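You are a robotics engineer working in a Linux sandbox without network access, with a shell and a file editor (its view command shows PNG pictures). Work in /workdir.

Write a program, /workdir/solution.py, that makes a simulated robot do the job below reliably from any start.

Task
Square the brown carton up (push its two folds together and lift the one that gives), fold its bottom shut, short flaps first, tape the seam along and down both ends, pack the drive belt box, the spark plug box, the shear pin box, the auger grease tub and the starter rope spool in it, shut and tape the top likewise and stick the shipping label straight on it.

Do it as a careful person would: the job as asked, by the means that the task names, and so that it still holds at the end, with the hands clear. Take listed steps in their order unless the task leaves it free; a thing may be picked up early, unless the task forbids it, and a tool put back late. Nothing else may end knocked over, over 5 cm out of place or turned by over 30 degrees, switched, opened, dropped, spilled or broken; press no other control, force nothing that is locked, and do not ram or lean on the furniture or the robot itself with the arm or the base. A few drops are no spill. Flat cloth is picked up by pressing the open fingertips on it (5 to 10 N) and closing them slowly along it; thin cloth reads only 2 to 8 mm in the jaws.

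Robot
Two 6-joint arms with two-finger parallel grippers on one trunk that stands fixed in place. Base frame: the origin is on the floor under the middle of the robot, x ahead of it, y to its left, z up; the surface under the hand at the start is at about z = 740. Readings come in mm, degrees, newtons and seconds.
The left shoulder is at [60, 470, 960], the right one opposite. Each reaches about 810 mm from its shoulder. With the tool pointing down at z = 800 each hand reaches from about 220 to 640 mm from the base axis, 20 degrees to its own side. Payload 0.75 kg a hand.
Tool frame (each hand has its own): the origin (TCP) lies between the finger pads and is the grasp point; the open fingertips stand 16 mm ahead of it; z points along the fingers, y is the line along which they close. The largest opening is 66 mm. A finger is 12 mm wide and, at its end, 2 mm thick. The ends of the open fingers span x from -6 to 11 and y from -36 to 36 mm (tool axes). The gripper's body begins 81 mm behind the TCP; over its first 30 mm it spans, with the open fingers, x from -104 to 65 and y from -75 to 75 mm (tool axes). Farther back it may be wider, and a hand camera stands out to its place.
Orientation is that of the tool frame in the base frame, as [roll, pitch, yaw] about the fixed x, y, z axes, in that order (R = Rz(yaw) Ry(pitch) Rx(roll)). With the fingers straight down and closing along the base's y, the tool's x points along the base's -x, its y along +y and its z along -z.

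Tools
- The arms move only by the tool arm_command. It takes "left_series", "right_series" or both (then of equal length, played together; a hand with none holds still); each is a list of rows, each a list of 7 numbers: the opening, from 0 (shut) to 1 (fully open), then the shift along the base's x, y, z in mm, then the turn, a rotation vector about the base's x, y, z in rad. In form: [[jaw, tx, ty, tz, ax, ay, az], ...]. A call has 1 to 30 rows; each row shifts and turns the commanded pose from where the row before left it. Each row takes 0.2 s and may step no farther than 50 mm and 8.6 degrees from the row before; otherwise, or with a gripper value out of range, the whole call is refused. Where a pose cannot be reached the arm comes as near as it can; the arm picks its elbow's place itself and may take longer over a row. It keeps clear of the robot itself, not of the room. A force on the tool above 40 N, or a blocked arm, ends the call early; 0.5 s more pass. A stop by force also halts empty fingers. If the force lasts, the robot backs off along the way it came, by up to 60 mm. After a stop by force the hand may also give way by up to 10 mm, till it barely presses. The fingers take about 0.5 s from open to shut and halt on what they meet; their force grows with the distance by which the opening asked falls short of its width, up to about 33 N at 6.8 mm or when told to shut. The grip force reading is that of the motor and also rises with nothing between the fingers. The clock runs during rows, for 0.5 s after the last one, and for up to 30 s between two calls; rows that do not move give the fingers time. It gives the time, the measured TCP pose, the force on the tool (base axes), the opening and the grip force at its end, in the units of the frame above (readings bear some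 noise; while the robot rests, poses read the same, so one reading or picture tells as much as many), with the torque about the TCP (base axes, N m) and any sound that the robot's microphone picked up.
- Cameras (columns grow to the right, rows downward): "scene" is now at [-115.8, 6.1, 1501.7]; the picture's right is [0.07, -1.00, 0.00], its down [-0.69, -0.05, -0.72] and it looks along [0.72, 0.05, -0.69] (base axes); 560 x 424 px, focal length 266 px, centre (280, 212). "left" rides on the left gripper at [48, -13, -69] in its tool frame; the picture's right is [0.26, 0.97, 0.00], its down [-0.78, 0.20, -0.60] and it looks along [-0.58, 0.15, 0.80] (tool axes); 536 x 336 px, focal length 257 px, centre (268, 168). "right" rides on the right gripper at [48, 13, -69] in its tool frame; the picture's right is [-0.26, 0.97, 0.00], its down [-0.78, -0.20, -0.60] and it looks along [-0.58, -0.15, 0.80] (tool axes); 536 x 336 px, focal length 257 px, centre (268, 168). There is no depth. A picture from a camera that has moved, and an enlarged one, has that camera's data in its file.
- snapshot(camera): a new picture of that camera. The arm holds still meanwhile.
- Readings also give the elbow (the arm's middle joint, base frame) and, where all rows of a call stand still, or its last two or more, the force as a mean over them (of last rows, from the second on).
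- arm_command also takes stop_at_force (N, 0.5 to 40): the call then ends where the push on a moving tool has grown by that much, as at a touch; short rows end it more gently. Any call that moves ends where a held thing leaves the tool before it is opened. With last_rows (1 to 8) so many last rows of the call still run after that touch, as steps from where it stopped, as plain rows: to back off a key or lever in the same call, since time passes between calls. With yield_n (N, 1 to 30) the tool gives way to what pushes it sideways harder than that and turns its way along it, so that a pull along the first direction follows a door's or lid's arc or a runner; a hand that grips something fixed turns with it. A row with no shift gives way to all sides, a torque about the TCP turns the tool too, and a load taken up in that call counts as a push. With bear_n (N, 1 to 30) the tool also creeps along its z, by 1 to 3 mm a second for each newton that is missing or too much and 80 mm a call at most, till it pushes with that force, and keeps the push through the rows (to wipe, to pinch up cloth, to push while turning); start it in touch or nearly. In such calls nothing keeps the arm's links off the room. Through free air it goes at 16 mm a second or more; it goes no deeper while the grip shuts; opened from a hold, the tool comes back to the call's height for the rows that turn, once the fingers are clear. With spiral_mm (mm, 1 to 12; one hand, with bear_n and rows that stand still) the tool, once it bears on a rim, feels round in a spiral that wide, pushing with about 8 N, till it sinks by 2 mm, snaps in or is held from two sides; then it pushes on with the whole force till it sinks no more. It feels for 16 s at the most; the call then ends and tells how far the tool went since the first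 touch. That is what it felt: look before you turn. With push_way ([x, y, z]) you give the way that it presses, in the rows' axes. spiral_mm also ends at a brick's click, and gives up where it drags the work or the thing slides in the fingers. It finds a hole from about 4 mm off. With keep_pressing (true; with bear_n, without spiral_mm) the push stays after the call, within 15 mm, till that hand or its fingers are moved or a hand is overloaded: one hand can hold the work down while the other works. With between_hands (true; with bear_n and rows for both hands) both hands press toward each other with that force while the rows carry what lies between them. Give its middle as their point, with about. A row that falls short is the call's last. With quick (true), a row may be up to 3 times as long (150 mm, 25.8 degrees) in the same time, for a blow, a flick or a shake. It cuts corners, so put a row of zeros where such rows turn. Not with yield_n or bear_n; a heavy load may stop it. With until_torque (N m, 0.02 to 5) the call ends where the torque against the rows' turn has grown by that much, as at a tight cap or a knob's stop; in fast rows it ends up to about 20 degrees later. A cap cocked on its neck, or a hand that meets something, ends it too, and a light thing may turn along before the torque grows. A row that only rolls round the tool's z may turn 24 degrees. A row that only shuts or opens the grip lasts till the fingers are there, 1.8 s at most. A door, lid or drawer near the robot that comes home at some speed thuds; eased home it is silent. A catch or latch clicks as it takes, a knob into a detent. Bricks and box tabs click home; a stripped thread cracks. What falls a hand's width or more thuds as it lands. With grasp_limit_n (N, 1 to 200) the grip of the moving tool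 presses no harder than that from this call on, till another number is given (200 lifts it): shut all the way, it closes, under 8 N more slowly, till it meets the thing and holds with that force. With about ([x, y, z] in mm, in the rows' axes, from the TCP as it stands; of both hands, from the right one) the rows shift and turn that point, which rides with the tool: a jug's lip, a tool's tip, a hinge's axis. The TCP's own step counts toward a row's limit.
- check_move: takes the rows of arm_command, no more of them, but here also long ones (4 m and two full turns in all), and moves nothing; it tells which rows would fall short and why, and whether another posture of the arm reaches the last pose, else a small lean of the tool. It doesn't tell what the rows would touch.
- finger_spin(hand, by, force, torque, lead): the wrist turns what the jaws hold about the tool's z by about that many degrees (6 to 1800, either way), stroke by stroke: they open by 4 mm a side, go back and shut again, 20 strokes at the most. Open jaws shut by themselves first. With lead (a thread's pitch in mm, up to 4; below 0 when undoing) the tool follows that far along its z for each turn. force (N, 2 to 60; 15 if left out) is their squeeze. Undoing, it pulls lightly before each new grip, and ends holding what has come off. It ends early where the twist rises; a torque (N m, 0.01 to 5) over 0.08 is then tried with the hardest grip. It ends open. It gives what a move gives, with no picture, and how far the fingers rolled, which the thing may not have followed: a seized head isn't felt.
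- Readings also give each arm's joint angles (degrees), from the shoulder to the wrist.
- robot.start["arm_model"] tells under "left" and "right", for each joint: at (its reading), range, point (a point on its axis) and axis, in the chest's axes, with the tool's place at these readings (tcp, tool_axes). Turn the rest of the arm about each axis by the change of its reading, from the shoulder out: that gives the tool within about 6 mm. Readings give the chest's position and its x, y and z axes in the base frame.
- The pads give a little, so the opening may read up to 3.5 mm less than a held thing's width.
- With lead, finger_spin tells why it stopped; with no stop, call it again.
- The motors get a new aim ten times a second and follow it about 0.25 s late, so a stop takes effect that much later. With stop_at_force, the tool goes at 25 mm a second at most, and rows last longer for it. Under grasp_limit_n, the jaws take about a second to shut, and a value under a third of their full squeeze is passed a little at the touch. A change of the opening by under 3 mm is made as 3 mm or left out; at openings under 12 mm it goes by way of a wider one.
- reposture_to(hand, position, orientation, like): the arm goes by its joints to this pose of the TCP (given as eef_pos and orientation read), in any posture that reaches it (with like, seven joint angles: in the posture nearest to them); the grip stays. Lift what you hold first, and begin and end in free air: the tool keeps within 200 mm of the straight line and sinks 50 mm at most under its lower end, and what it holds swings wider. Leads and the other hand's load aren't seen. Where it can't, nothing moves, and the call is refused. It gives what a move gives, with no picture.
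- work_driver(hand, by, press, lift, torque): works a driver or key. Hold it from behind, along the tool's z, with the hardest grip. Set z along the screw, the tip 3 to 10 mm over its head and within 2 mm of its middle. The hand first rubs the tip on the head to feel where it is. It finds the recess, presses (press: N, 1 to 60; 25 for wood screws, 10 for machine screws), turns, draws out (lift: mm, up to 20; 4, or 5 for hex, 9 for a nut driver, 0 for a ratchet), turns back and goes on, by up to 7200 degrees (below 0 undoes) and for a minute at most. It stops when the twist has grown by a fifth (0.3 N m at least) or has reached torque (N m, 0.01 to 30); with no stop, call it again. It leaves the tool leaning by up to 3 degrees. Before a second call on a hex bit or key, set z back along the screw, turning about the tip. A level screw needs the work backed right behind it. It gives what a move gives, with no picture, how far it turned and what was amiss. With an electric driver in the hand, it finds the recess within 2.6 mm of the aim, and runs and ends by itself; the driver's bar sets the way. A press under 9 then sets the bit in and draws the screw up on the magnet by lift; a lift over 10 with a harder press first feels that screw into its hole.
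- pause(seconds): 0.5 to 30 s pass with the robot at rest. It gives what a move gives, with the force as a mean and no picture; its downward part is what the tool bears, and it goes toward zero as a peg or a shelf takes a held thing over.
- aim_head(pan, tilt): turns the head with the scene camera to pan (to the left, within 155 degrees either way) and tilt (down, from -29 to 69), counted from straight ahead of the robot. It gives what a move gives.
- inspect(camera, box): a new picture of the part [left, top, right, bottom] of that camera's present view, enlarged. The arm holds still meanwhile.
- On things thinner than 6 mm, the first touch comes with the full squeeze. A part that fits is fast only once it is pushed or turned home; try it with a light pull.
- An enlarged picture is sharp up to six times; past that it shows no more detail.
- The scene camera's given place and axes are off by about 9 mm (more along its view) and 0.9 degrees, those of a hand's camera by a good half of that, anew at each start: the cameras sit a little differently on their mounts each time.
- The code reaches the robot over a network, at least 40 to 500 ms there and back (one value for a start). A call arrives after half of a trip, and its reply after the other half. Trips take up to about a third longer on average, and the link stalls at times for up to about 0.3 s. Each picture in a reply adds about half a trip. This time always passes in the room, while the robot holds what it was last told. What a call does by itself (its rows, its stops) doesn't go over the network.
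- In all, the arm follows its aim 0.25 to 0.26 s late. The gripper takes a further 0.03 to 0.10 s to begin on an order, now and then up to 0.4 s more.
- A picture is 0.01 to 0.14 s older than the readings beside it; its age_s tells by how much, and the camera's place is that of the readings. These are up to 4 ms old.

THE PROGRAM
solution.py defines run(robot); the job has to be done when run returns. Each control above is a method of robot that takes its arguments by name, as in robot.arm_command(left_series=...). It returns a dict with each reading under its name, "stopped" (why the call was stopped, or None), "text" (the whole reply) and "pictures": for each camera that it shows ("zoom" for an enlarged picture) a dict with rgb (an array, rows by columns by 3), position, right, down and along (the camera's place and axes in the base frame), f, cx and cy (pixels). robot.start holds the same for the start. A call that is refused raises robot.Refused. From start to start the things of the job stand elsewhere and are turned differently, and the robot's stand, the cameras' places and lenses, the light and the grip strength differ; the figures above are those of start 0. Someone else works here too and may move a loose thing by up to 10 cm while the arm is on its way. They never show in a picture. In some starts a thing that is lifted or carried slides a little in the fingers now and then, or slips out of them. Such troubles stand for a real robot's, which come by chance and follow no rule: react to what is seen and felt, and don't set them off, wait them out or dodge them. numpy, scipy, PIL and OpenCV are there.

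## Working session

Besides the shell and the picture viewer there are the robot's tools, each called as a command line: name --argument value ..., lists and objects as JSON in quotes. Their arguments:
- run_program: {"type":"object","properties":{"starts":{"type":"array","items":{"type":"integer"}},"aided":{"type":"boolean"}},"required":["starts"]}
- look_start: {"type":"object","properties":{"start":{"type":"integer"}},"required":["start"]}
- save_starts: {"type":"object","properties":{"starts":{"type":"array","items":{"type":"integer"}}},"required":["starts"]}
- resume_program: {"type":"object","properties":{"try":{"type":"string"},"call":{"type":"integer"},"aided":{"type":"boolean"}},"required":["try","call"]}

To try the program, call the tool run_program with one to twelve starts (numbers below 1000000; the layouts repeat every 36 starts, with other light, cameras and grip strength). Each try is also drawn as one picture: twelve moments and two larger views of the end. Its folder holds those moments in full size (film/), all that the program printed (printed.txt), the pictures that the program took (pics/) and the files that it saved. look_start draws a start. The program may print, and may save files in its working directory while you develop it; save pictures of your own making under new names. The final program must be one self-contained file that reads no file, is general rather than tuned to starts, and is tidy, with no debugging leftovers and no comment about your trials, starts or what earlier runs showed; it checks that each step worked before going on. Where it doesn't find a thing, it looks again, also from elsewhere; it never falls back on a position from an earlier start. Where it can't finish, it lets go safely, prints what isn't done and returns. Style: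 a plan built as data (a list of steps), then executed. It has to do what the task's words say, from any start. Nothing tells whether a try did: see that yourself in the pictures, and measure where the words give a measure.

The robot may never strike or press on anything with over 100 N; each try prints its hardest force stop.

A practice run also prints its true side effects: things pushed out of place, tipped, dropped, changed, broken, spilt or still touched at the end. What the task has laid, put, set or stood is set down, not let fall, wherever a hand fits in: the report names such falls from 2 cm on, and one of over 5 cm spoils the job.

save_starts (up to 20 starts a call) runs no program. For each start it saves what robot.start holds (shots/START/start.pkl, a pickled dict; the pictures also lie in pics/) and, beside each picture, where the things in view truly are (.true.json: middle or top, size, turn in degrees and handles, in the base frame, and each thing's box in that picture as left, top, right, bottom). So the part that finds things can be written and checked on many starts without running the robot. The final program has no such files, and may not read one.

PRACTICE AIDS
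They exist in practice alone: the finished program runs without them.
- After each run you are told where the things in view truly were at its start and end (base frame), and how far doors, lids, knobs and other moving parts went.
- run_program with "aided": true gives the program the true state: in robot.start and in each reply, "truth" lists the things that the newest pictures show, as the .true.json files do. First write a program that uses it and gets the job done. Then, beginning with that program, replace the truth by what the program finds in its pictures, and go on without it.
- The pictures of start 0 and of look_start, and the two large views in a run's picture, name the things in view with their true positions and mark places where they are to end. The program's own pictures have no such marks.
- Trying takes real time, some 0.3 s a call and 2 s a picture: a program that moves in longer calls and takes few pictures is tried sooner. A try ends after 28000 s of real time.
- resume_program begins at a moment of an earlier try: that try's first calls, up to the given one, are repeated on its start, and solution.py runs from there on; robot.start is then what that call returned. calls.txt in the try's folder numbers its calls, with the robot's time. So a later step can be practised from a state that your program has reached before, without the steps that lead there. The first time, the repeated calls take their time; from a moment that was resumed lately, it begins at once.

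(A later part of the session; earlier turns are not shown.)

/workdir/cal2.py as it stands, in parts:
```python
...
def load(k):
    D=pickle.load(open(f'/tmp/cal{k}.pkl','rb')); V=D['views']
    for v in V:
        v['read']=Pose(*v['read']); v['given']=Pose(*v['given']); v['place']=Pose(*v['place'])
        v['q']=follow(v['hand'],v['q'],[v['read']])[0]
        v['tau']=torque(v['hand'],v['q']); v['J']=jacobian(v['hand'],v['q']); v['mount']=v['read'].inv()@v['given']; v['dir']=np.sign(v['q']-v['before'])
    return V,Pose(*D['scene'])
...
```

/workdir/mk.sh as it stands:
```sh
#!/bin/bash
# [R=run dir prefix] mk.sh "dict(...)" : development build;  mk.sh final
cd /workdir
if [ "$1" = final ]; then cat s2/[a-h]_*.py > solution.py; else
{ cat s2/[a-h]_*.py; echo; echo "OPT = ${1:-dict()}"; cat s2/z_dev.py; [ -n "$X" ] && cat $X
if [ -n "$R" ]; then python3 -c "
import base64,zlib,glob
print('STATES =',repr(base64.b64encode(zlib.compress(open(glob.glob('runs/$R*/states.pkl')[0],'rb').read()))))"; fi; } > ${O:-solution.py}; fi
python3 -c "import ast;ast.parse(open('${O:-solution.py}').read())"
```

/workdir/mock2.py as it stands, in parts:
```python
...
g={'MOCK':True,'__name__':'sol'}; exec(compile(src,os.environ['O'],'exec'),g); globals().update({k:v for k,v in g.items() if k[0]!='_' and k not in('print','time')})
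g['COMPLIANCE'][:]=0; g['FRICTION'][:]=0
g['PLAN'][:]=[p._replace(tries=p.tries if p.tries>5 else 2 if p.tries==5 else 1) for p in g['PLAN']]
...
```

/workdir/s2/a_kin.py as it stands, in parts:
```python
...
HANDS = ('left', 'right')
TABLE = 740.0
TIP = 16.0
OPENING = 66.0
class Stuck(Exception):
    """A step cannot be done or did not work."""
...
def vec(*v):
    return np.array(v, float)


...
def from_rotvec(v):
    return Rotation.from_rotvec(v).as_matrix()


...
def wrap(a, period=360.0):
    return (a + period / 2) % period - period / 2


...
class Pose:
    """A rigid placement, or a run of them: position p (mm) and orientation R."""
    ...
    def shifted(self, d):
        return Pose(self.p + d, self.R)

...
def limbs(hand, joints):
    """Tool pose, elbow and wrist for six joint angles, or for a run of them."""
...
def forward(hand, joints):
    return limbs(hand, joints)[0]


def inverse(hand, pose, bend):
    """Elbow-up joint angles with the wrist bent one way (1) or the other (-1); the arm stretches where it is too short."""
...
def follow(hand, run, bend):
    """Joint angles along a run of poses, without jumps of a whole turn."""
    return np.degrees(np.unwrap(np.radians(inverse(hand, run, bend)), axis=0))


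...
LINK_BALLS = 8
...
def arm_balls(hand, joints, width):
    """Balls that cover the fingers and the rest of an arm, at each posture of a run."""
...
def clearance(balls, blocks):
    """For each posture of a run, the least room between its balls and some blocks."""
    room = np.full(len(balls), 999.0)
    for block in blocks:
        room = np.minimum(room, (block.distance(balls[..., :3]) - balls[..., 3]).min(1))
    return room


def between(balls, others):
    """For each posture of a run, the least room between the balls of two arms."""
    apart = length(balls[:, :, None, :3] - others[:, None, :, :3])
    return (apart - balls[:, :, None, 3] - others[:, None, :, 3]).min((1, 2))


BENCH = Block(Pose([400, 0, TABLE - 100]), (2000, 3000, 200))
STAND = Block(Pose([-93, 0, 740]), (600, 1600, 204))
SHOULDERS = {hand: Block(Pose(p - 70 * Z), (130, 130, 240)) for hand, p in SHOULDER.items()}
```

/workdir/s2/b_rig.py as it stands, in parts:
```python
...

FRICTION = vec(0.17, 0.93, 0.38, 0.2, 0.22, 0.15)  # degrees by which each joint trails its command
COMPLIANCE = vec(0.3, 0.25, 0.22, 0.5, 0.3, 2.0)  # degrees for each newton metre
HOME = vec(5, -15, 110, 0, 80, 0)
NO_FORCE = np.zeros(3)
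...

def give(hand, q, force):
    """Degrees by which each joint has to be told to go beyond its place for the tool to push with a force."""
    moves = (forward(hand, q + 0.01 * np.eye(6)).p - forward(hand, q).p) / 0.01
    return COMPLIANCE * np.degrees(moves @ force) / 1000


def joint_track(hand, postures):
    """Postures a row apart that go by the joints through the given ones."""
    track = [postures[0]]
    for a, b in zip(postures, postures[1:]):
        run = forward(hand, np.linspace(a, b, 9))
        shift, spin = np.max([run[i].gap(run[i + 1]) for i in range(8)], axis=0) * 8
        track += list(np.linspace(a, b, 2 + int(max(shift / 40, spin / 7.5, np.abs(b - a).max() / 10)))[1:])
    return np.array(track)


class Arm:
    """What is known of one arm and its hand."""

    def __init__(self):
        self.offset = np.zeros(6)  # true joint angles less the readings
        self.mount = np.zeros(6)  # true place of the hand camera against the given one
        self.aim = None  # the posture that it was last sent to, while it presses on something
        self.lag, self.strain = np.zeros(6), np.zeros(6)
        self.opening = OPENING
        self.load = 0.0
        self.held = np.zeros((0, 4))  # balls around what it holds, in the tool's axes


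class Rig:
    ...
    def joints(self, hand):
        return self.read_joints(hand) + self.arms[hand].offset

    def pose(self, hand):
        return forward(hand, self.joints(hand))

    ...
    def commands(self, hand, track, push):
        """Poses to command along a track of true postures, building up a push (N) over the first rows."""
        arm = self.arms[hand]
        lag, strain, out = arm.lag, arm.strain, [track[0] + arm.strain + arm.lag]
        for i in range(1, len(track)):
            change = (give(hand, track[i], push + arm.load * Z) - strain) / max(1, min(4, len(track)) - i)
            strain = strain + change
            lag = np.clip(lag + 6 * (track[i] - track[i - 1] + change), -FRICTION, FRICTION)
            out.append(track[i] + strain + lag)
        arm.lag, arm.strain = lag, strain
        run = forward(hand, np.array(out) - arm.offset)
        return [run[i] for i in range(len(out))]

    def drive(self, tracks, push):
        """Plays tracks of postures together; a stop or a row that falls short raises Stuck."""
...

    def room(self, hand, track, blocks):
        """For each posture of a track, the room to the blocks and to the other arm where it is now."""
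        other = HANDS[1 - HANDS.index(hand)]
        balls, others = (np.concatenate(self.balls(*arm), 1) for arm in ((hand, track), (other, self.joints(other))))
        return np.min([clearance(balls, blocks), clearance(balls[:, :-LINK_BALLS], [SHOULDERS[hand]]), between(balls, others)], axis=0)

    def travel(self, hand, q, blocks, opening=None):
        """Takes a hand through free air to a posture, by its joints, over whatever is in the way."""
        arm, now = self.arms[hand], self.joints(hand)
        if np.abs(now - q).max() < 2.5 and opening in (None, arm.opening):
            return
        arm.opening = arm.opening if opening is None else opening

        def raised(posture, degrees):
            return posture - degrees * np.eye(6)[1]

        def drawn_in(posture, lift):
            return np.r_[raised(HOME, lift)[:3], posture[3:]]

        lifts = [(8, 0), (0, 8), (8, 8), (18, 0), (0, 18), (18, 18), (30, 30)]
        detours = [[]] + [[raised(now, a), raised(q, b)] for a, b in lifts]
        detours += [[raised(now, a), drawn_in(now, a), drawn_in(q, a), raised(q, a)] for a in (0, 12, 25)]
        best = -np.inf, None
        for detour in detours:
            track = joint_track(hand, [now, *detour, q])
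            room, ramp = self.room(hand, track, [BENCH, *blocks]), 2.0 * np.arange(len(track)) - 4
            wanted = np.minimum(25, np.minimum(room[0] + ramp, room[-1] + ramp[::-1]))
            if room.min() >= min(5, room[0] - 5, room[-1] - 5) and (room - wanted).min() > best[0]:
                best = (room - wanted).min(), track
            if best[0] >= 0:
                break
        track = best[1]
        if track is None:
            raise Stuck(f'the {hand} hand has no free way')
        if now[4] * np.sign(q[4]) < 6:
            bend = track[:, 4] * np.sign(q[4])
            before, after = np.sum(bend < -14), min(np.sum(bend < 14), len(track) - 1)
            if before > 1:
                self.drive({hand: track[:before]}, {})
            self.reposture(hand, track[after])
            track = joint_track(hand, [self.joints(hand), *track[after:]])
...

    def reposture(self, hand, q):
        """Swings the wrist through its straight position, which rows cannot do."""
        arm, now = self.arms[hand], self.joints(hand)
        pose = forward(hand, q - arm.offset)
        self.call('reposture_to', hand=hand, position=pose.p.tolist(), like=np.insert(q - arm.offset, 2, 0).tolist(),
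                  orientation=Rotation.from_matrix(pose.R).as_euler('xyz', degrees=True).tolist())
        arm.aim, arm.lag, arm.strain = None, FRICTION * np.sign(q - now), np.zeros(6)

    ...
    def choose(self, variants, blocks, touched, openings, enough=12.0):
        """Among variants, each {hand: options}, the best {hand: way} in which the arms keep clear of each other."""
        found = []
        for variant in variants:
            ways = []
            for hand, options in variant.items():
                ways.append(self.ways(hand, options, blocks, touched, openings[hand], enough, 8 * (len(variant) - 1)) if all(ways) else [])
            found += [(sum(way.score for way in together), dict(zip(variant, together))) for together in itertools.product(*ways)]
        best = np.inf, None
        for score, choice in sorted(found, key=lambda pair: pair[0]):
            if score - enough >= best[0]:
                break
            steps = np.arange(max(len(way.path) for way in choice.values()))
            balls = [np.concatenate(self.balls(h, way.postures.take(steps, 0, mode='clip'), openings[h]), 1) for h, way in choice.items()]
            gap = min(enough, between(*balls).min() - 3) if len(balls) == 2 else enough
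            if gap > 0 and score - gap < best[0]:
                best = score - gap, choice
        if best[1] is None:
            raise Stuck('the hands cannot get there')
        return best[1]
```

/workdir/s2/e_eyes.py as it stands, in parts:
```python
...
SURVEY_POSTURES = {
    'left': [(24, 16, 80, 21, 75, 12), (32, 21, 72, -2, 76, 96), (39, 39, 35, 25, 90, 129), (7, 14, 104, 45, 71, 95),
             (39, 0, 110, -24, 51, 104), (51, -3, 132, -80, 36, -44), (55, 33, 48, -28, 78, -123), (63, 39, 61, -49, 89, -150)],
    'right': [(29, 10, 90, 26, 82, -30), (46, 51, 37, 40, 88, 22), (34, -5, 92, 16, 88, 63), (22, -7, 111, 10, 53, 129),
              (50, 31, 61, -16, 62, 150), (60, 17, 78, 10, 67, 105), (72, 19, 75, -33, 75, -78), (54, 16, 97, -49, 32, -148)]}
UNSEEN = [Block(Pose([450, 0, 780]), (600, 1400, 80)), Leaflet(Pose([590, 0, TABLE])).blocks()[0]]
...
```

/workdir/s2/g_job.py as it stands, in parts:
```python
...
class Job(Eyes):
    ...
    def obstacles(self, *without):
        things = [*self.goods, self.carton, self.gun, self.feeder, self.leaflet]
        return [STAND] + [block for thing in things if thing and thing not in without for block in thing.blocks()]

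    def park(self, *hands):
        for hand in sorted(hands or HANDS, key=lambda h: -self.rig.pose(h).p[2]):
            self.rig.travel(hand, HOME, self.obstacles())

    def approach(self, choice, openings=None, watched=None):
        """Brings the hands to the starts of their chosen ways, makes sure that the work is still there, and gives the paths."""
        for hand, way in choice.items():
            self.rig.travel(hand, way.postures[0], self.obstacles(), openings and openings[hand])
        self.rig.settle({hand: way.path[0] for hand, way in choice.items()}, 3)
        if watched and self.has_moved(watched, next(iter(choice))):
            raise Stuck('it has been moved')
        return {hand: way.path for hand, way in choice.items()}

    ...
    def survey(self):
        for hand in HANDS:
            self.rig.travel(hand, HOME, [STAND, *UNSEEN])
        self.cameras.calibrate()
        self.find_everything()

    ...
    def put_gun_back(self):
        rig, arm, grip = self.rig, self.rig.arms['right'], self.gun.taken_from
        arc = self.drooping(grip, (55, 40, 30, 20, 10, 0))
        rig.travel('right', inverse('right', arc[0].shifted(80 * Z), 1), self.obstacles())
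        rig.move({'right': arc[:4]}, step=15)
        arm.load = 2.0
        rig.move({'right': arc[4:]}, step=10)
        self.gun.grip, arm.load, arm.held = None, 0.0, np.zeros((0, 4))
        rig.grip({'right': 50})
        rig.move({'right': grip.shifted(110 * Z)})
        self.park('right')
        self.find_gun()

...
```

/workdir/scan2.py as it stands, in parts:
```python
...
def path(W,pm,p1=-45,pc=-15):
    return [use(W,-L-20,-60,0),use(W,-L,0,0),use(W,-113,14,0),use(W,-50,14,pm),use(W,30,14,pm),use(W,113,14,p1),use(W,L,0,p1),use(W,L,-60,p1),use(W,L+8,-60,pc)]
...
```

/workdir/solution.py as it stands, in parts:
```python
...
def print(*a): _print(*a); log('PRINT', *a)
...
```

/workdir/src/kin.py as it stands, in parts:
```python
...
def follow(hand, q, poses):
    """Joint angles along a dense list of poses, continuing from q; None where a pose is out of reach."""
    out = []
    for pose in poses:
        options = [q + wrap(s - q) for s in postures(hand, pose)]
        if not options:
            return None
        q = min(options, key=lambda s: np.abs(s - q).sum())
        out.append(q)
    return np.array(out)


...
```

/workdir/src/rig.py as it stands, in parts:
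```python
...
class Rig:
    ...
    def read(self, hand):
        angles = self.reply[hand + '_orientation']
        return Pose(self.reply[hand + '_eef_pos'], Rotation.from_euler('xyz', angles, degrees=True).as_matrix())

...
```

```bash
cd /workdir; cat > rep.py <<'E'
"""replays a run's own program on its recorded replies, to get the commands"""
import sys,glob,pickle,os,zlib,base64,numpy as np
d=os.path.abspath(glob.glob(f'runs/{sys.argv[1]}*')[0]); src=open(d+'/solution.py').read()
H=pickle.load(open(d+'/hist.pkl','rb')); S=pickle.load(open(d+'/states.pkl','rb')); st=S[sorted(S)[1]]
start=pickle.load(open('shots/%s/start.pkl'%d.split('start')[-1],'rb')); pics=start['pictures']; pics['zoom']=pics['scene']
g={'__name__':'s'}; exec(src,g)
class G:
    def __init__(s,v): s.place=None
    def tie(s,*a): return (1,2,3)
g['Grain']=G; g['calibrate']=lambda *a: np.r_[st[3]['left']['offset'],st[3]['left']['mount'],st[3]['right']['offset'],st[3]['right']['mount'],st[4]]
class R:
    class Refused(Exception): pass
    def __init__(s): s.i=0; s.start=start; s.calls=[]
    def __getattr__(s,name):
        def f(**k):
            n,nm,tag,r=H[s.i]; assert nm==name,(n,nm,name); s.i+=1; s.calls.append((n,name,tag,k,r)); return dict(r,text='',pictures=pics)
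        return f
r=R(); os.makedirs('/tmp/rep',exist_ok=True); os.chdir('/tmp/rep'); g['run'](r); print(len(r.calls))
pickle.dump((start,r.calls),open('/tmp/rep/calls.pkl','wb'))
E
OMP_NUM_THREADS=1 python3 rep.py 077; cat > fr2.py <<'E'
import pickle,numpy as np
exec(open('s2/a_kin.py').read()); np.set_printoptions(precision=2,suppress=True,linewidth=200,floatmode='fixed')
start,C=pickle.load(open('/tmp/rep/calls.pkl','rb'))
def P(r,h): return Pose(r[h+'_eef_pos'],Rotation.from_euler('xyz',r[h+'_orientation'],degrees=True).as_matrix())
def Q(r,h): return np.delete(r[h+'_joint angles'],2)
for h in HANDS:
    print(h); p=P(start,h)
    for n,name,tag,k,r in C:
        if name=='reposture_to' and k['hand']==h: print('reposture')
        if h+'_series' in k:
            q=Q(r,h); qs=[inverse(h,p,np.sign(q[4]))]
            for row in k[h+'_series']: p=Pose(p.p+row[1:4],from_rotvec(row[4:])@p.R); qs.append(inverse(h,p,np.sign(q[4])))
            qs=np.array(qs); qm=inverse(h,P(r,h),np.sign(q[4]))
            if n<100 or h=='right' and n<135: print(n,len(qs)-1,'q',qm.round(0).astype(int),'last',np.sign(wrap(qs[-1]-qs[-2])).astype(int),'c-q',wrap(qs[-1]-qm),(p.p-P(r,h).p).round(0))
E
python3 fr2.py | head -75
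```

```text
Trouble as I fold the short bottom flaps: the hands cannot get there.
Trouble as I fold the short bottom flaps: the hands cannot get there.
NOT DONE fold the short bottom flaps
193
left
1 4 q [  5 -15 110   1  81  -1] last [-1 -1  1  1 -1 -1] c-q [ 0.15 -0.70  0.76 -0.45 -0.83  0.37] [-1.00  1.00 -0.00]
13 7 q [24 17 80 20 75 12] last [ 1  1 -1  1 -1  1] c-q [ 0.15  1.02 -1.67  0.35  0.45  0.14] [ 4.00 -5.00  1.00]
15 10 q [33 22 71 -4 78 97] last [ 1  1 -1 -1  1  1] c-q [-0.37  0.39 -0.66  1.20 -0.22 -0.56] [ 2.00 -3.00  0.00]
17 6 q [ 39  39  34  24  90 130] last [ 1  1 -1  1  1  1] c-q [-0.28 -0.57  1.48  1.95 -1.65 -1.11] [-1.00 -4.00  1.00]
19 8 q [  7  13 104  46  71  95] last [-1 -1  1  1 -1 -1] c-q [-0.61 -1.00  0.64  1.83 -0.40 -1.63] [2.00 0.00 7.00]
21 12 q [ 39   0 110 -22  51 102] last [ 1 -1  1 -1 -1  1] c-q [-0.39 -0.96  0.04  0.90 -0.81 -1.10] [ 1.00 -1.00  7.00]
23 29 q [ 51  -3 130 -75  37 -49] last [ 1 -1  1 -1 -1 -1] c-q [ 0.51 -0.47  1.02 -4.70 -0.06  4.88] [-0.00 -2.00  5.00]
25 9 q [  55   34   47  -28   78 -123] last [ 1  1 -1  1  1 -1] c-q [ 0.18 -1.42  2.63 -0.44 -2.88  0.94] [-0.00 -2.00  2.00]
27 8 q [  63   38   62  -48   89 -151] last [ 1  1  1 -1  1 -1] c-q [ 0.06 -0.79  2.05 -0.59 -1.75  0.68] [ 0.00  1.00 -2.00]
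29 30 q [  7 -12 105  -2  84  -4] last [-1 -1  1  1 -1  1] c-q [ 0.01 -0.71  0.49 -0.20 -0.42  0.86] [-1.00  1.00  1.00]
30 1 q [  5 -14 107   0  83   1] last [-1 -1  1  1 -1  1] c-q [-0.10 -0.61  0.41 -0.07 -0.41  0.30] [-1.00  1.00  1.00]
61 11 q [22 53 50 -4 78 45] last [ 1  1 -1 -1 -1  1] c-q [ 0.15  1.45 -3.05  0.15  1.24  0.23] [ 5.00 -4.00  1.00]
62 1 q [22 53 50 -4 78 46] last [ 1 -1  1  1 -1  1] c-q [ 0.05 -1.49 -1.77  0.63  1.23  0.05] [ 5.00 -5.00 24.00]
63 1 q [22 52 50 -4 78 46] last [-1 -1  1  1  1 -1] c-q [-0.29 -1.75 -1.32  0.50  1.10 -0.37] [ 5.00 -1.00 24.00]
66 2 q [22 53 55 -4 72 45] last [ 1  1  1 -1 -1 -1] c-q [-0.19  1.26 -1.96  0.38  1.11 -0.30] [ 3.00 -0.00 -3.00]
67 1 q [22 54 54 -4 72 46] last [ 1  1 -1  1  1  1] c-q [ 0.08  1.53 -3.30  0.43  1.92 -0.23] [ 4.00 -4.00  1.00]
68 3 q [22 57 54 -4 68 46] last [-1  1 -1 -1 -1 -1] c-q [-0.25  1.56 -2.91  0.12  1.63 -0.55] [ 5.00  0.00 -1.00]
69 4 q [22 57 54 -4 68 46] last [0 0 0 0 0 0] c-q [-0.26  1.40 -2.93  0.27  1.66 -0.63] [ 5.00 -0.00  0.00]
70 4 q [22 54 50 -4 76 45] last [ 1 -1 -1  1  1  1] c-q [-0.25 -1.64 -2.54  0.40  1.53 -0.11] [10.00 -3.00 29.00]
71 9 q [ -9  20 107  -2  52  -2] last [-1 -1  1  1 -1 -1] c-q [ 0.13 -1.06 -0.44 -0.63  0.25  0.60] [4.00 2.00 9.00]
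72 1 q [ -9  21 108  -4  50   0] last [ 1  1  1 -1 -1  1] c-q [ 0.55  1.25 -0.74 -1.01  0.32  0.92] [ 1.00 -1.00 -6.00]
73 1 q [ -9  22 108  -4  50   0] last [ 1  1 -1 -1  1  1] c-q [ 0.53  1.22 -1.68 -0.86  0.83  0.89] [ 6.00 -0.00 -2.00]
74 3 q [ -9  28 109  -4  43   0] last [-1  1  1  1 -1 -1] c-q [ 0.39  1.15 -0.77 -0.64  0.46  0.82] [ 1.00 -1.00 -5.00]
75 4 q [ -9  30 109  -4  41  -1] last [0 0 0 0 0 0] c-q [ 0.17  1.03 -0.78 -1.13  0.21  0.90] [ 1.00  2.00 -4.00]
76 4 q [ -9  30 109  -4  41  -1] last [0 0 0 0 0 0] c-q [ 0.35  0.97 -0.77 -1.12  0.27  1.16] [ 2.00  0.00 -4.00]
77 5 q [ -8  22 107  -4  50   0] last [ 1 -1 -1  1  1  1] c-q [ 0.44 -1.08 -1.22 -0.65  0.60  0.81] [ 9.00  0.00 13.00]
78 7 q [  6 -15 109  -3  80  -1] last [ 1 -1  1  1  1 -1] c-q [ 1.01 -0.29  0.13 -0.79  0.12  0.83] [-1.00 -2.00  1.00]
81 24 q [  40   48   62  -19   59 -129] last [ 1  1 -1 -1 -1 -1] c-q [ 0.17 -0.59  1.11 -0.95 -3.06  0.38] [ 4.00 -5.00  3.00]
82 1 q [  40   47   63  -20   57 -128] last [ 1 -1  1 -1 -1  1] c-q [ 0.28 -2.96  1.70 -1.22 -2.78  1.12] [ 5.00 -6.00 24.00]
83 1 q [  40   46   63  -20   57 -128] last [ 1 -1 -1 -1  1  1] c-q [ 0.33 -2.98  1.62 -1.31 -2.40  1.43] [ 4.00 -5.00 24.00]
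86 2 q [  41   49   66  -22   52 -126] last [ 1  1  1 -1 -1  1] c-q [ 0.37 -0.28  1.47 -1.35 -2.63  1.65] [ 0.00 -4.00 -2.00]
87 1 q [  41   50   65  -21   52 -126] last [ 1  1 -1  1  1 -1] c-q [ 0.33 -0.23  0.52 -1.13 -2.10  1.19] [ 3.00 -5.00  2.00]
88 3 q [  40   55   62  -22   50 -126] last [-1  1 -1 -1 -1 -1] c-q [-0.16 -0.22  0.46 -1.18 -2.68  1.19] [ 7.00 -3.00  3.00]
89 4 q [  40   55   62  -22   50 -126] last [0 0 0 0 0 0] c-q [-0.05 -0.38  0.75 -1.37 -2.47  1.44] [ 6.00 -2.00  3.00]
90 4 q [  40   51   60  -20   57 -128] last [-1 -1 -1  1  1 -1] c-q [-0.05 -3.16  0.78 -0.95 -2.30  0.95] [10.00 -6.00 31.00]
91 24 q [ 6 47 64 -5 94  1] last [-1 -1  1  1  1  1] c-q [-0.04 -1.68 -0.79 -0.08  0.76  0.39] [ 5.00  0.00 17.00]
92 1 q [ 5 44 70 -4 86  0] last [-1 -1  1  1 -1 -1] c-q [ 0.08 -1.72 -0.46 -0.28 -0.03  0.04] [ 6.00 -0.00 16.00]
93 4 q [ 5 47 73 -4 79  0] last [ 1  1  1 -1 -1 -1] c-q [ 0.40  1.26 -1.66 -0.58  0.94  0.26] [ 3.00 -1.00 -3.00]
94 5 q [ 5 50 72 -4 78  0] last [0 0 0 0 0 0] c-q [ 0.25  1.36 -2.60 -0.32  1.27  0.36] [ 7.00 -1.00 -1.00]
95 4 q [ 5 50 71 -4 78  0] last [0 0 0 0 0 0] c-q [ 0.25  1.24 -2.39 -0.32  1.38  0.36] [ 5.00 -1.00 -0.00]
96 5 q [ 5 45 70 -4 86 -1] last [-1 -1 -1 -1  1 -1] c-q [ 0.11 -1.23 -2.07 -0.62  1.29  0.24] [10.00  0.00 19.00]
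97 8 q [  7 -14 107  -4  81   0] last [ 1 -1  1 -1 -1  1] c-q [ 0.58 -0.95  0.29 -0.37 -0.16  0.58] [-2.00 -2.00  4.00]
right
2 13 q [  4 -15 109   1  82  -1] last [-1 -1  1 -1 -1 -1] c-q [ 0.51 -1.11  1.84 -1.19 -1.82  0.68] [-2.00 -2.00 -4.00]
31 8 q [ 29  11  90  26  83 -30] last [ 1  1 -1  1  1 -1] c-q [ 0.89  0.30  0.44 -0.69 -1.76 -0.43] [ 1.00  5.00 -6.00]
33 7 q [46 52 37 39 88 22] last [ 1  1 -1  1  1  1] c-q [ 0.43  1.05 -1.94 -0.43  0.50  0.10] [-1.00  4.00 -1.00]
35 9 q [35 -4 89 15 90 63] last [-1 -1  1 -1  1  1] c-q [ 0.09 -1.05  1.53 -0.16 -0.43  0.10] [-5.00 -3.00 -2.00]
37 12 q [ 23  -7 111   8  53 131] last [-1 -1  1 -1 -1  1] c-q [-1.07 -0.98  1.34  2.33 -1.62 -2.14] [-0.00 -2.00  1.00]
39 7 q [ 50  31  63 -16  61 150] last [ 1  1 -1 -1  1  1] c-q [-0.28  0.25 -0.25  1.25 -1.34 -0.59] [2.00 5.00 0.00]
41 7 q [ 59  18  77  11  68 105] last [ 1 -1  1  1  1 -1] c-q [-0.14 -1.40  0.61  1.41 -0.16 -1.12] [-4.00 -1.00 10.00]
43 29 q [ 72  21  71 -33  80 -80] last [ 1 -1  1 -1  1 -1] c-q [ 0.45 -0.89  2.76 -1.75 -2.80  1.63] [ 0.00  1.00 -4.00]
45 11 q [  53   16   97  -44   32 -152] last [-1 -1  1 -1 -1 -1] c-q [-0.73 -1.79  1.49 -0.85 -3.22  0.40] [ 1.00 -1.00 12.00]
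47 30 q [  8 -11 105  -3  82 -10] last [-1 -1  1  1  1  1] c-q [ 0.75 -1.16  1.68 -1.07 -1.34  1.68] [-3.00 -0.00 -2.00]
48 2 q [  5 -13 106   0  85   0] last [-1 -1  1  1  1  1] c-q [ 0.52 -1.12  1.70 -0.72 -1.24  1.03] [-4.00 -0.00 -3.00]
121 12 q [ 49  30 101  13  39  40] last [ 1  1 -1  1 -1  1] c-q [ 0.45  1.59 -1.92 -0.33  0.30  0.74] [ 2.00  8.00 -4.00]
122 1 q [ 49  30 101  14  39  39] last [ 1 -1 -1  1  1 -1] c-q [ 0.35 -0.69 -1.64 -0.39  0.49  0.59] [ 5.00 10.00 13.00]
124 4 q [ 49  34 102  16  33  37] last [-1  1  1  1 -1 -1] c-q [ 0.00  1.59 -1.00 -0.17 -0.06  0.28] [ 1.00  1.00 -9.00]
125 4 q [ 49  34 102  16  33  37] last [0 0 0 0 0 0] c-q [ 0.08  2.82 -0.73 -1.06  1.12  0.63] [ -5.00  -7.00 -21.00]
126 10 q [52 39 91 12 38 44] last [ 1  1 -1 -1  1  1] c-q [ 1.10  3.55 -1.71 -0.45  0.43  0.86] [ -9.00   3.00 -24.00]
127 4 q [53 36 90 11 42 46] last [ 1 -1 -1 -1  1  1] c-q [ 0.15 -0.76 -1.93 -0.55  0.92  0.64] [ 6.00  9.00 16.00]
129 14 q [  5 -15 109   0  80   2] last [-1 -1  1 -1  1 -1] c-q [ 0.50 -0.93  1.64 -1.21 -1.18  0.80] [-3.00 -2.00 -4.00]
132 11 q [ 42  26 108  23  34  25] last [ 1  1 -1  1 -1  1] c-q [ 0.52  1.70 -1.85 -0.87 -0.02  1.29] [ 4.00  7.00 -5.00]
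133 1 q [ 42  26 107  24  35  24] last [-1 -1 -1  1  1 -1] c-q [ 0.26  0.18 -1.64 -0.82  0.23  0.78] [6.00 7.00 6.00]
```

```bash
cd /workdir; cat > fr3.py <<'E'
import pickle,numpy as np
exec(open('s2/a_kin.py').read()); np.set_printoptions(precision=2,suppress=True,linewidth=200,floatmode='fixed')
start,C=pickle.load(open('/tmp/rep/calls.pkl','rb'))
def P(r,h): return Pose(r[h+'_eef_pos'],Rotation.from_euler('xyz',r[h+'_orientation'],degrees=True).as_matrix())
def Q(r,h): return np.delete(r[h+'_joint angles'],2)
def arms(h,q):
    """lever arms (m) of elbow, wrist, hand about the joints: (3, n, 6)"""
    def zs(q):
        run,e,w=limbs(h,q); return np.array([e[...,2],w[...,2],(w+110*run.R[...,2])[...,2]])
    return np.stack([(zs(q+0.01*np.eye(6)[j])-zs(q))/np.radians(0.01)/1000 for j in range(6)],-1)
skip=set([125,126,*range(136,153),163,164,165,166,175,184,185])
for h in HANDS:
    p=P(start,h); D=[]; last=start
    for n,name,tag,k,r in C:
        if h+'_series' in k:
            ps=[]
            for row in k[h+'_series']: p=Pose(p.p+row[1:4],from_rotvec(row[4:])@p.R); ps.append(p)
            b=np.sign(Q(r,h)[4]); run=Pose([x.p for x in ps],[x.R for x in ps])
            if n not in skip: D.append((n,run,inverse(h,P(last,h),b),inverse(h,P(r,h),b),b,arms(h,inverse(h,run,b))))
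        if h+'_eef_pos' in r: last=r
    def res(x,show=False):
        out=[]
        for n,run,q0,q1,b,L in D:
            c=follow(h,Pose(run.p+x[:3],run.R@from_rotvec(np.radians(x[3:6]))),b); c+=360*np.round((q1-c[-1])/360)
            tau=x[6]*L[0]+x[7]*L[1]+10*L[2]; band=x[8:14]+x[14:20]*np.abs(tau); c=c-x[20:26]*tau
            q=q0+360*np.round((c[0]-q0)/360)
            for ci,bi in zip(c,band): q=np.clip(q,ci-bi,ci+bi)
            out.append(q-q1)
            if show: print(n,len(c),(q-q1),(forward(h,q).p-forward(h,q1).p).round(0),tau[-1,1:3])
        return np.r_[np.ravel(out),(x[6:8]-[8,8])/40,x[14:26]/3]
    x0=np.r_[np.zeros(6),8,8,.17,.6,.38,.2,.22,.15,np.zeros(12)]
    f=least_squares(res,x0,loss='soft_l1',f_scale=.2,max_nfev=25); x=f.x
    print(h,x[:6],x[6:8],'\n a',x[8:14],'\n b',x[14:20],'\n sag',x[20:26],'\n rms',f.fun[:-14].reshape(-1,6).std(0))
    if h=='left': res(x,True)
E
time OMP_NUM_THREADS=1 python3 fr3.py
```

```text
left [-0.90  0.35  5.82  0.55 -0.97 -0.01] [ 8.23 12.82] 
 a [0.19 0.43 0.22 0.14 0.26 0.17] 
 b [-0.00  0.06  0.05  0.15 -0.13  0.00] 
 sag [-0.00  0.11  0.05  0.30  0.25  0.00] 
 rms [0.11 0.17 0.25 0.19 0.20 0.22]
1 4 [-0.13 -0.05  0.34  0.04 -0.40 -0.01] [ 0.00  1.00 -1.00] [-6.16 -6.94]
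13 7 [-0.13  0.12 -0.14  0.37  0.09 -0.03] [ 0.00 -0.00  0.00] [-11.57  -6.97]
15 10 [-0.10 -0.01  0.15  0.23 -0.13 -0.06] [-0.00  0.00 -1.00] [-12.28  -7.04]
17 6 [-0.06  0.40 -0.36  0.38  0.12 -0.03] [ 0.00 -1.00 -1.00] [-14.18  -6.89]
19 8 [-0.04  0.24  0.01  0.06 -0.02  0.22] [ 0.00  0.00 -2.00] [-9.85 -6.09]
21 12 [-0.00  0.30 -0.14 -0.21 -0.01 -0.08] [ 1.00 -0.00 -1.00] [-8.58 -6.90]
23 29 [ 0.11  0.24 -0.13 -0.03  0.08  0.35] [ 0.00 -1.00 -1.00] [-7.30 -6.00]
25 9 [-0.09 -0.10  0.24  0.31 -0.03 -0.17] [-0.00  0.00 -1.00] [-13.79  -7.19]
27 8 [-0.05 -0.01 -0.06 -0.04  0.09 -0.14] [0.00 0.00 1.00] [-13.77  -6.64]
29 30 [-0.27  0.07  0.03  0.33  0.01  0.11] [-0.00  0.00 -1.00] [-6.66 -6.90]
30 1 [-0.34  0.09 -0.03  0.37 -0.00 -0.37] [ 0.00  0.00 -0.00] [-6.38 -6.91]
61 11 [ 0.06 -0.01  0.21  0.00 -0.14  0.27] [-1.00 -0.00 -1.00] [-15.33  -6.69]
62 1 [-0.04 -0.05  0.18  0.17 -0.02  0.09] [-1.00  0.00 -0.00] [-15.19  -6.78]
63 1 [ 0.00 -0.29  0.57  0.06 -0.15  0.01] [-1.00  0.00 -0.00] [-15.12  -6.80]
66 2 [ 0.09 -0.12  0.07  0.22 -0.20  0.12] [-0.00 -2.00  1.00] [-15.18  -6.56]
67 1 [-0.01  0.09 -0.06 -0.03  0.01 -0.16] [ 0.00  0.00 -1.00] [-15.31  -6.59]
68 3 [ 0.03  0.08 -0.38 -0.05  0.13 -0.11] [ 1.00 -1.00  1.00] [-15.35  -6.43]
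69 4 [-0.01 -0.08 -0.01  0.11  0.03 -0.18] [ 0.00 -0.00  1.00] [-15.35  -6.43]
70 4 [-0.01 -0.24  0.63 -0.04 -0.31  0.28] [-1.00  1.00 -1.00] [-15.30  -6.76]
71 9 [-0.06 -0.04  0.07  0.01  0.11 -0.08] [-1.00  0.00 -0.00] [-10.41  -5.58]
72 1 [-0.01  0.03 -0.14 -0.11  0.10 -0.11] [0.00 0.00 0.00] [-10.53  -5.23]
73 1 [-0.03  0.02 -0.13  0.05  0.18 -0.06] [0.00 0.00 0.00] [-10.65  -5.28]
74 3 [-0.05 -0.08  0.01  0.06  0.10 -0.11] [-0.00  0.00  1.00] [-10.77  -4.65]
75 4 [-0.01 -0.21  0.04 -0.10 -0.19  0.03] [1.00 0.00 1.00] [-10.83  -4.44]
76 4 [ 0.16 -0.07  0.06 -0.09 -0.13  0.27] [ 0.00 -1.00  0.00] [-10.83  -4.44]
77 5 [-0.12 -0.05  0.30  0.27 -0.11 -0.23] [-2.00 -0.00 -1.00] [-10.58  -5.48]
78 7 [ 0.35  0.40 -0.32 -0.28  0.04  0.37] [ 2.00 -1.00 -0.00] [-6.31 -6.95]
81 24 [-0.06 -0.22  0.46  0.13 -0.37 -0.33] [-1.00  0.00 -0.00] [-14.83  -6.72]
82 1 [ 0.05  0.14 -0.06 -0.05 -0.07 -0.03] [-0.00 -1.00 -1.00] [-14.64  -6.83]
83 1 [ 0.10  0.13 -0.08 -0.13 -0.12  0.27] [ 0.00 -1.00 -1.00] [-14.60  -6.85]
86 2 [ 0.14 -0.09  0.03 -0.00 -0.08  0.36] [-1.00 -1.00  1.00] [-14.69  -6.51]
87 1 [ 0.10 -0.02  0.12 -0.19  0.01  0.01] [-1.00 -0.00 -0.00] [-14.79  -6.52]
88 3 [ 0.01 -0.06  0.16  0.17 -0.16  0.24] [-1.00 -0.00 -0.00] [-15.10  -6.44]
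89 4 [ 0.10 -0.16  0.29 -0.19  0.05  0.25] [-1.00  0.00  0.00] [-15.10  -6.44]
90 4 [ 0.02  0.01  0.07 -0.15 -0.00  0.15] [-0.00  0.00 -0.00] [-14.96  -6.84]
91 24 [-0.07 -0.21  0.28  0.25 -0.36  0.04] [ 0.00 -0.00  0.00] [-13.98  -6.07]
92 1 [ 0.03 -0.26  0.53  0.08 -0.67 -0.06] [-0.00 -0.00 -1.00] [-13.63  -6.02]
93 4 [-0.04  0.03 -0.41  0.07  0.13  0.12] [ 2.00 -0.00  1.00] [-13.76  -5.59]
94 5 [-0.11  0.09 -0.23  0.03  0.36 -0.11] [-0.00  1.00  0.00] [-13.96  -5.56]
95 4 [ 0.00 -0.03 -0.02  0.03  0.11 -0.00] [-0.00 -0.00  0.00] [-13.96  -5.56]
96 5 [ 0.06  0.24 -0.03  0.04  0.20  0.15] [-1.00 -1.00 -2.00] [-13.79  -6.04]
97 8 [-0.07 -0.24 -0.16  0.13  0.23 -0.21] [-1.00 -0.00  2.00] [-6.33 -6.97]
100 27 [ 0.05  0.15 -0.40  0.29  0.50 -0.48] [-0.00 -0.00  0.00] [-14.79  -6.71]
101 1 [-0.11 -0.23  0.43  0.14 -0.03 -0.09] [-0.00  2.00 -0.00] [-14.71  -6.85]
102 1 [-0.10  0.01  0.06  0.07 -0.20 -0.22] [ 1.00  0.00 -0.00] [-14.66  -6.88]
105 2 [-0.02 -0.13  0.04 -0.23 -0.26  0.39] [ 1.00 -1.00  2.00] [-14.66  -6.44]
106 1 [ 0.04  0.20 -0.45 -0.06  0.15 -0.10] [ 1.00 -1.00  1.00] [-14.78  -6.46]
107 1 [ 0.02 -0.04 -0.10 -0.31  0.09  0.13] [ 1.00 -0.00  1.00] [-14.84  -6.49]
108 3 [ 0.11  0.29 -0.65  0.17  0.20 -0.38] [ 0.00 -2.00  0.00] [-15.31  -6.52]
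109 4 [ 0.09 -0.01  0.10 -0.47 -0.17  0.31] [-0.00 -1.00  0.00] [-15.31  -6.52]
110 4 [-0.01  0.06 -0.03 -0.35  0.06  0.26] [ 1.00  1.00 -0.00] [-15.20  -6.95]
111 30 [ 0.08 -0.14  0.12  0.00 -0.09  0.14] [-0.00 -0.00  0.00] [-10.41  -5.42]
112 4 [ 0.22  0.16 -0.32 -0.04  0.30  0.17] [ 1.00 -1.00  0.00] [-10.35  -4.36]
113 1 [ 0.01 -0.14  0.02  0.14 -0.32 -0.04] [ 1.00 -0.00 -0.00] [-10.21  -4.14]
114 3 [ 0.00 -0.05 -0.12  0.10 -0.17  0.02] [ 2.00 -0.00  0.00] [-10.36  -3.56]
115 4 [ 0.06  0.30 -0.37  0.18  0.12 -0.07] [ 1.00 -1.00 -1.00] [-10.55  -3.47]
116 4 [ 0.06 -0.24  0.10 -0.07 -0.03  0.07] [ 0.00 -0.00  1.00] [-10.55  -3.47]
117 5 [ 0.01  0.02  0.07  0.01 -0.00 -0.07] [-0.00 -0.00 -0.00] [-10.22  -4.41]
118 7 [ 0.15 -0.06 -0.44  0.17  0.37  0.18] [ 0.00 -1.00  3.00] [-6.33 -6.95]
120 13 [-0.12  0.10  0.07  0.42 -0.29 -0.57] [ 0.00 -0.00 -1.00] [-12.11  -5.55]
122 1 [ 0.05  0.01 -0.07 -0.17  0.11  0.12] [-0.00 -0.00  0.00] [-12.12  -5.70]
124 4 [-0.11  0.12 -0.26 -0.03  0.09 -0.17] [ 1.00 -0.00  0.00] [-12.23  -5.15]
127 4 [ 0.14  0.07  0.10 -0.23 -0.14  0.39] [-1.00  0.00 -1.00] [-11.11  -5.42]
128 11 [-0.13  0.09 -0.24 -0.10  0.17 -0.04] [1.00 1.00 1.00] [-6.34 -6.95]
131 10 [-0.26  0.12 -0.27  0.25  0.17 -0.48] [2.00 0.00 0.00] [-9.38 -4.18]
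133 1 [-0.11 -0.09 -0.37 -0.50  0.23  0.37] [2.00 0.00 2.00] [-9.57 -4.35]
135 4 [-0.19 -0.03 -0.17 -0.37  0.20  0.03] [1.00 1.00 1.00] [-9.81 -3.63]
155 7 [-0.19 -0.11  0.08 -0.11  0.01 -0.05] [-0.00  1.00  0.00] [-6.36 -6.94]
170 14 [-0.01 -0.25  0.28 -0.25  0.06  0.12] [0.00 1.00 1.00] [-14.76  -6.87]
172 1 [-0.05  0.55 -0.44 -0.09  0.41  0.11] [ 1.00  0.00 -3.00] [-14.41  -6.81]
173 1 [-0.01  0.03  0.32 -0.00 -0.14 -0.13] [ 0.00  0.00 -2.00] [-14.38  -6.83]
176 12 [-0.18 -0.22  0.41 -0.04 -0.22 -0.36] [-1.00  1.00 -1.00] [-6.33 -6.93]
179 30 [-0.10  0.02 -0.06  0.24  0.23 -0.48] [-0.00  0.00 -0.00] [-9.73 -7.07]
180 1 [ 0.05 -0.03  0.06  0.05  0.20 -0.25] [-1.00  1.00 -0.00] [-9.84 -7.07]
182 1 [ 0.04 -0.15  0.12  0.00 -0.02  0.16] [-0.00  0.00  0.00] [-9.38 -7.15]
187 30 [ 0.13  0.08 -0.04 -0.11 -0.09  0.30] [ 1.00 -0.00 -0.00] [-6.68 -6.90]
188 1 [-0.22 -0.26  0.16  0.19 -0.27  0.04] [-0.00  0.00  0.00] [-6.51 -6.89]
191 1 [-0.15 -0.04  0.20 -0.01 -0.35 -0.03] [ 0.00  1.00 -1.00] [-6.26 -6.94]
right [-0.40 -1.55 11.48 -1.12 -0.57  0.14] [3.28 2.47] 
 a [0.22 0.34 1.89 0.13 0.28 0.33] 
 b [-0.00  0.12 -0.52  0.16 -0.11 -0.00] 
 sag [-0.00  0.24  0.04  0.44  0.06  0.00] 
 rms [0.16 0.13 0.38 0.17 0.20 0.24]
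real	0m17.023s
user	0m16.957s
sys	0m0.064s
```

```bash
cd /workdir; python3 - <<'E'
p='s2/b_rig.py'; s=open(p).read()
old=s[s.index("FRICTION = vec"):s.index("HOME = vec")]
new='''# In degrees: what each joint gives for a newton metre on the tool, and how it sags and sticks under the arm's own weight.
COMPLIANCE = vec(0.3, 0.25, 0.22, 0.5, 0.3, 2.0)
SAG = vec(0, 0.11, 0.05, 0.3, 0.25, 0)
FRICTION, FRICTION_GROWTH = vec(0.19, 0.43, 0.22, 0.15, 0.22, 0.17), vec(0, 0.06, 0.05, 0.1, 0, 0)
'''
s=s.replace(old,new)
old=s[s.index("def give("):s.index("def joint_track(")]
new='''def softness(hand, q, force, load):
    """Degrees that each joint is told to go beyond its place: to push with a force, against its sag and against its friction."""
    run, elbow, wrist = limbs(hand, q + 0.01 * np.eye(7, 6))
    work = np.array([run.p @ (force + load * Z), 8 * elbow[:, 2] + 17.5 * wrist[:, 2] + 5.5 * run.p[:, 2], load * run.p[:, 2]])
    push, own, carried = np.degrees(work[:, :6] - work[:, 6:]) / 10
    return COMPLIANCE * push, SAG * own, FRICTION + FRICTION_GROWTH * np.abs(own + carried)


'''
s=s.replace(old,new)
old=s[s.index("        lag, strain, out = arm.lag"):s.index("        run = forward(hand, np.array(out) - arm.offset)")]
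new='''        out = []
        for i, q in enumerate(track):
            give, sag, friction = softness(hand, q, push, arm.load)
            if i:
                change = (give - arm.strain) / max(1, min(4, len(track)) - i)
                arm.strain = arm.strain + change
                arm.lag = np.clip(arm.lag + 12 * (q - track[i - 1] + change), -friction, friction)
            out.append(q + sag + arm.strain + arm.lag)
'''
s=s.replace(old,new)
old=s[s.index("    def room("):s.index("    def reposture(")]
new='''    def room(self, hand, track, blocks):
        """For each posture of a track, the room to the blocks and to the other arm where it is now."""
        balls = np.concatenate(self.balls(hand, track), 1)
        others = np.concatenate(self.balls(OTHER[hand], self.joints(OTHER[hand])), 1)
        return np.min([clearance(balls, blocks), clearance(balls[:, :-LINK_BALLS], [SHOULDERS[hand]]), between(balls, others)], axis=0)

    def apart(self, tracks, openings):
        """For each step of two tracks, the room between the arms."""
        steps = np.arange(max(map(len, tracks.values())))
        return between(*(np.concatenate(self.balls(h, t.take(steps, 0, mode='clip'), openings.get(h)), 1) for h, t in tracks.items()))

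    def route(self, hand, q, blocks):
        """A track through free air to a posture, over whatever is in the way; None if there is none."""
        def raised(posture, degrees):
            return posture - degrees * np.eye(6)[1]

        def drawn_in(posture, lift):
            return np.r_[raised(HOME, lift)[:3], posture[3:]]

        now, best = self.joints(hand), (-np.inf, None)
        lifts = [(8, 0), (0, 8), (8, 8), (18, 0), (0, 18), (18, 18), (30, 30)]
        detours = [[]] + [[raised(now, a), raised(q, b)] for a, b in lifts]
        detours += [[raised(now, a), drawn_in(now, a), drawn_in(q, a), raised(q, a)] for a in (0, 12, 25)]
        for detour in detours:
            track = joint_track(hand, [now, *detour, q])
            room = self.room(hand, track, [BENCH, *blocks])
            if room.min() >= min(5, room[0] - 5, room[-1] - 5) and spare(room) > best[0]:
                best = spare(room), track
            if best[0] >= 0:
                break
        return best[1]

    def travel(self, postures, blocks, openings=None):
        """Takes hands to postures by their joints: together where that is safe, else one after the other."""
        openings = {h: (openings or {}).get(h, self.arms[h].opening) for h in postures}
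        postures = {h: q for h, q in postures.items() if np.abs(self.joints(h) - q).max() > 2.5 or openings[h] != self.arms[h].opening}
        for hand in postures:
            self.arms[hand].opening = openings[hand]
        if len(postures) == 2 and all(self.joints(h)[4] * np.sign(q[4]) > 6 for h, q in postures.items()):
            tracks = {h: self.route(h, q, blocks) for h, q in postures.items()}
            if all(track is not None for track in tracks.values()) and spare(self.apart(tracks, {}) - 15) >= 0:
                return self.drive(tracks, {})
        for hand, q in postures.items():
            track = self.route(hand, q, blocks)
            if track is None:
                raise Stuck(f'the {hand} hand has no free way')
            bend = track[:, 4] * np.sign(q[4])
            if bend[0] < 6:
                before, after = np.sum(bend < -14), min(np.sum(bend < 14), len(track) - 1)
                if before > 1:
                    self.drive({hand: track[:before]}, {})
                self.reposture(hand, track[after])
                track = joint_track(hand, [self.joints(hand), *track[after:]])
            self.drive({hand: track}, {})

'''
s=s.replace(old,new)
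s=s.replace('''class Arm:
''','''def spare(room):
    """The least room along a track beyond what is wanted, which is little at its ends and 25 mm on the way."""
    ramp = 2.0 * np.arange(len(room)) - 4
    return (room - np.minimum(25, np.minimum(room[0] + ramp, room[-1] + ramp[::-1]))).min()


class Arm:
''')
old=s[s.index("            steps = np.arange(max(len(way.path)"):s.index("            if gap > 0 and score")]
new='''            tracks = {hand: way.postures for hand, way in choice.items()}
            gap = min(enough, self.apart(tracks, openings).min() - 3) if len(tracks) == 2 else enough
'''
s=s.replace(old,new)
s=s.replace("""        arm.aim, arm.lag, arm.strain = None, FRICTION * np.sign(q - now), np.zeros(6)""","""        arm.aim, arm.lag, arm.strain = None, FRICTION * np.sign(q - now), np.zeros(6)""")
open(p,'w').write(s)
p='s2/a_kin.py'; s=open(p).read()
s=s.replace("TABLE = 740.0\n","OTHER = {'left': 'right', 'right': 'left'}\nTABLE = 740.0\n")
open(p,'w').write(s)
p='s2/g_job.py'; s=open(p).read()
s=s.replace("""        for hand in sorted(hands or HANDS, key=lambda h: -self.rig.pose(h).p[2]):
            self.rig.travel(hand, HOME, self.obstacles())
""","""        self.rig.travel(dict.fromkeys(sorted(hands or HANDS, key=lambda h: -self.rig.pose(h).p[2]), HOME), self.obstacles())
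""")
s=s.replace("""        for hand, way in choice.items():
            self.rig.travel(hand, way.postures[0], self.obstacles(), openings and openings[hand])
""","""        self.rig.travel({hand: way.postures[0] for hand, way in choice.items()}, self.obstacles(), openings)
""")
s=s.replace("""        for hand in HANDS:
            self.rig.travel(hand, HOME, [STAND, *UNSEEN])
        self.cameras""","""        self.rig.travel(dict.fromkeys(HANDS, HOME), UNSEEN)
        self.cameras""")
s=s.replace("rig.travel('right', inverse('right', arc[0].shifted(80 * Z), 1), self.obstacles())","rig.travel({'right': inverse('right', arc[0].shifted(80 * Z), 1)}, self.obstacles())")
open(p,'w').write(s)
E
sed -i "s/g\['COMPLIANCE'\]\[:\]=0; g\['FRICTION'\]\[:\]=0/g['COMPLIANCE'][:]=0; g['FRICTION'][:]=0; g['SAG'][:]=0; g['FRICTION_GROWTH'][:]=0/" mock2.py
cat > sv.py <<'E'
import numpy as np
for f in 'a_kin b_rig c_sight d_things e_eyes'.split(): exec(open(f's2/{f}.py').read())
np.set_printoptions(precision=0,suppress=True,linewidth=200)
B={h:[np.concatenate(arm_balls(h,vec(*q),66),1) for q in SURVEY_POSTURES[h]] for h in HANDS}
for h in HANDS:
    for q in SURVEY_POSTURES[h]:
        P=forward(h,vec(*q)); s=1 if h=='right' else -1; c=P@vec(48,13*s,-69); d=P.R@vec(-.58,-.15*s,.8); print(h,q,P.p,c+d*(740-c[2])/d[2])
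print(np.array([[between(a,b)[0] for b in B['right']] for a in B['left']]))
E
python3 sv.py
```

```text
left (24, 16, 80, 21, 75, 12) [ 462.  215. 1016.] [683. 126. 740.]
left (32, 21, 72, -2, 76, 96) [ 488.  210. 1007.] [578. 387. 740.]
left (39, 39, 35, 25, 90, 129) [ 452.   44. 1064.] [392.  88. 740.]
left (7, 14, 104, 45, 71, 95) [431. 290. 947.] [335. 261. 740.]
left (39, 0, 110, -24, 51, 104) [419. 260. 981.] [659. 499. 740.]
left (51, -3, 132, -80, 36, -44) [395. 240. 956.] [483. 128. 740.]
left (55, 33, 48, -28, 78, -123) [ 466.   49. 1062.] [459.  -9. 740.]
left (63, 39, 61, -49, 89, -150) [426.  83. 974.] [439. 282. 740.]
right (29, 10, 90, 26, 82, -30) [ 370. -199. 1013.] [484.  75. 740.]
right (46, 51, 37, 40, 88, 22) [373.  38. 960.] [431. 188. 740.]
right (34, -5, 92, 16, 88, 63) [ 319. -229. 1089.] [ 459. -294.  740.]
right (22, -7, 111, 10, 53, 129) [ 413. -297. 1011.] [ 396. -363.  740.]
right (50, 31, 61, -16, 62, 150) [ 479.  -47. 1003.] [ 543. -167.  740.]
right (60, 17, 78, 10, 67, 105) [ 285.  -16. 1016.] [374. -82. 740.]
right (72, 19, 75, -33, 75, -78) [ 312.  -33. 1038.] [331.  99. 740.]
right (54, 16, 97, -49, 32, -148) [445. -76. 985.] [ 521. -103.  740.]
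[[321. 111. 373. 439. 173. 190. 196. 217.]
 [301. 103. 357. 419. 153. 186. 187. 209.]
 [173.  -7. 229. 293.  42.  69.  73.  83.]
 [443. 199. 483. 539. 292. 277. 278. 303.]
 [345. 123. 387. 458. 196. 184. 184. 230.]
 [339. 102. 367. 433. 200. 152. 149. 205.]
 [123.  -8. 167. 237.  -1.  10.  18.  38.]
 [128. -13. 140. 225.  18. -36. -27.  25.]]
```

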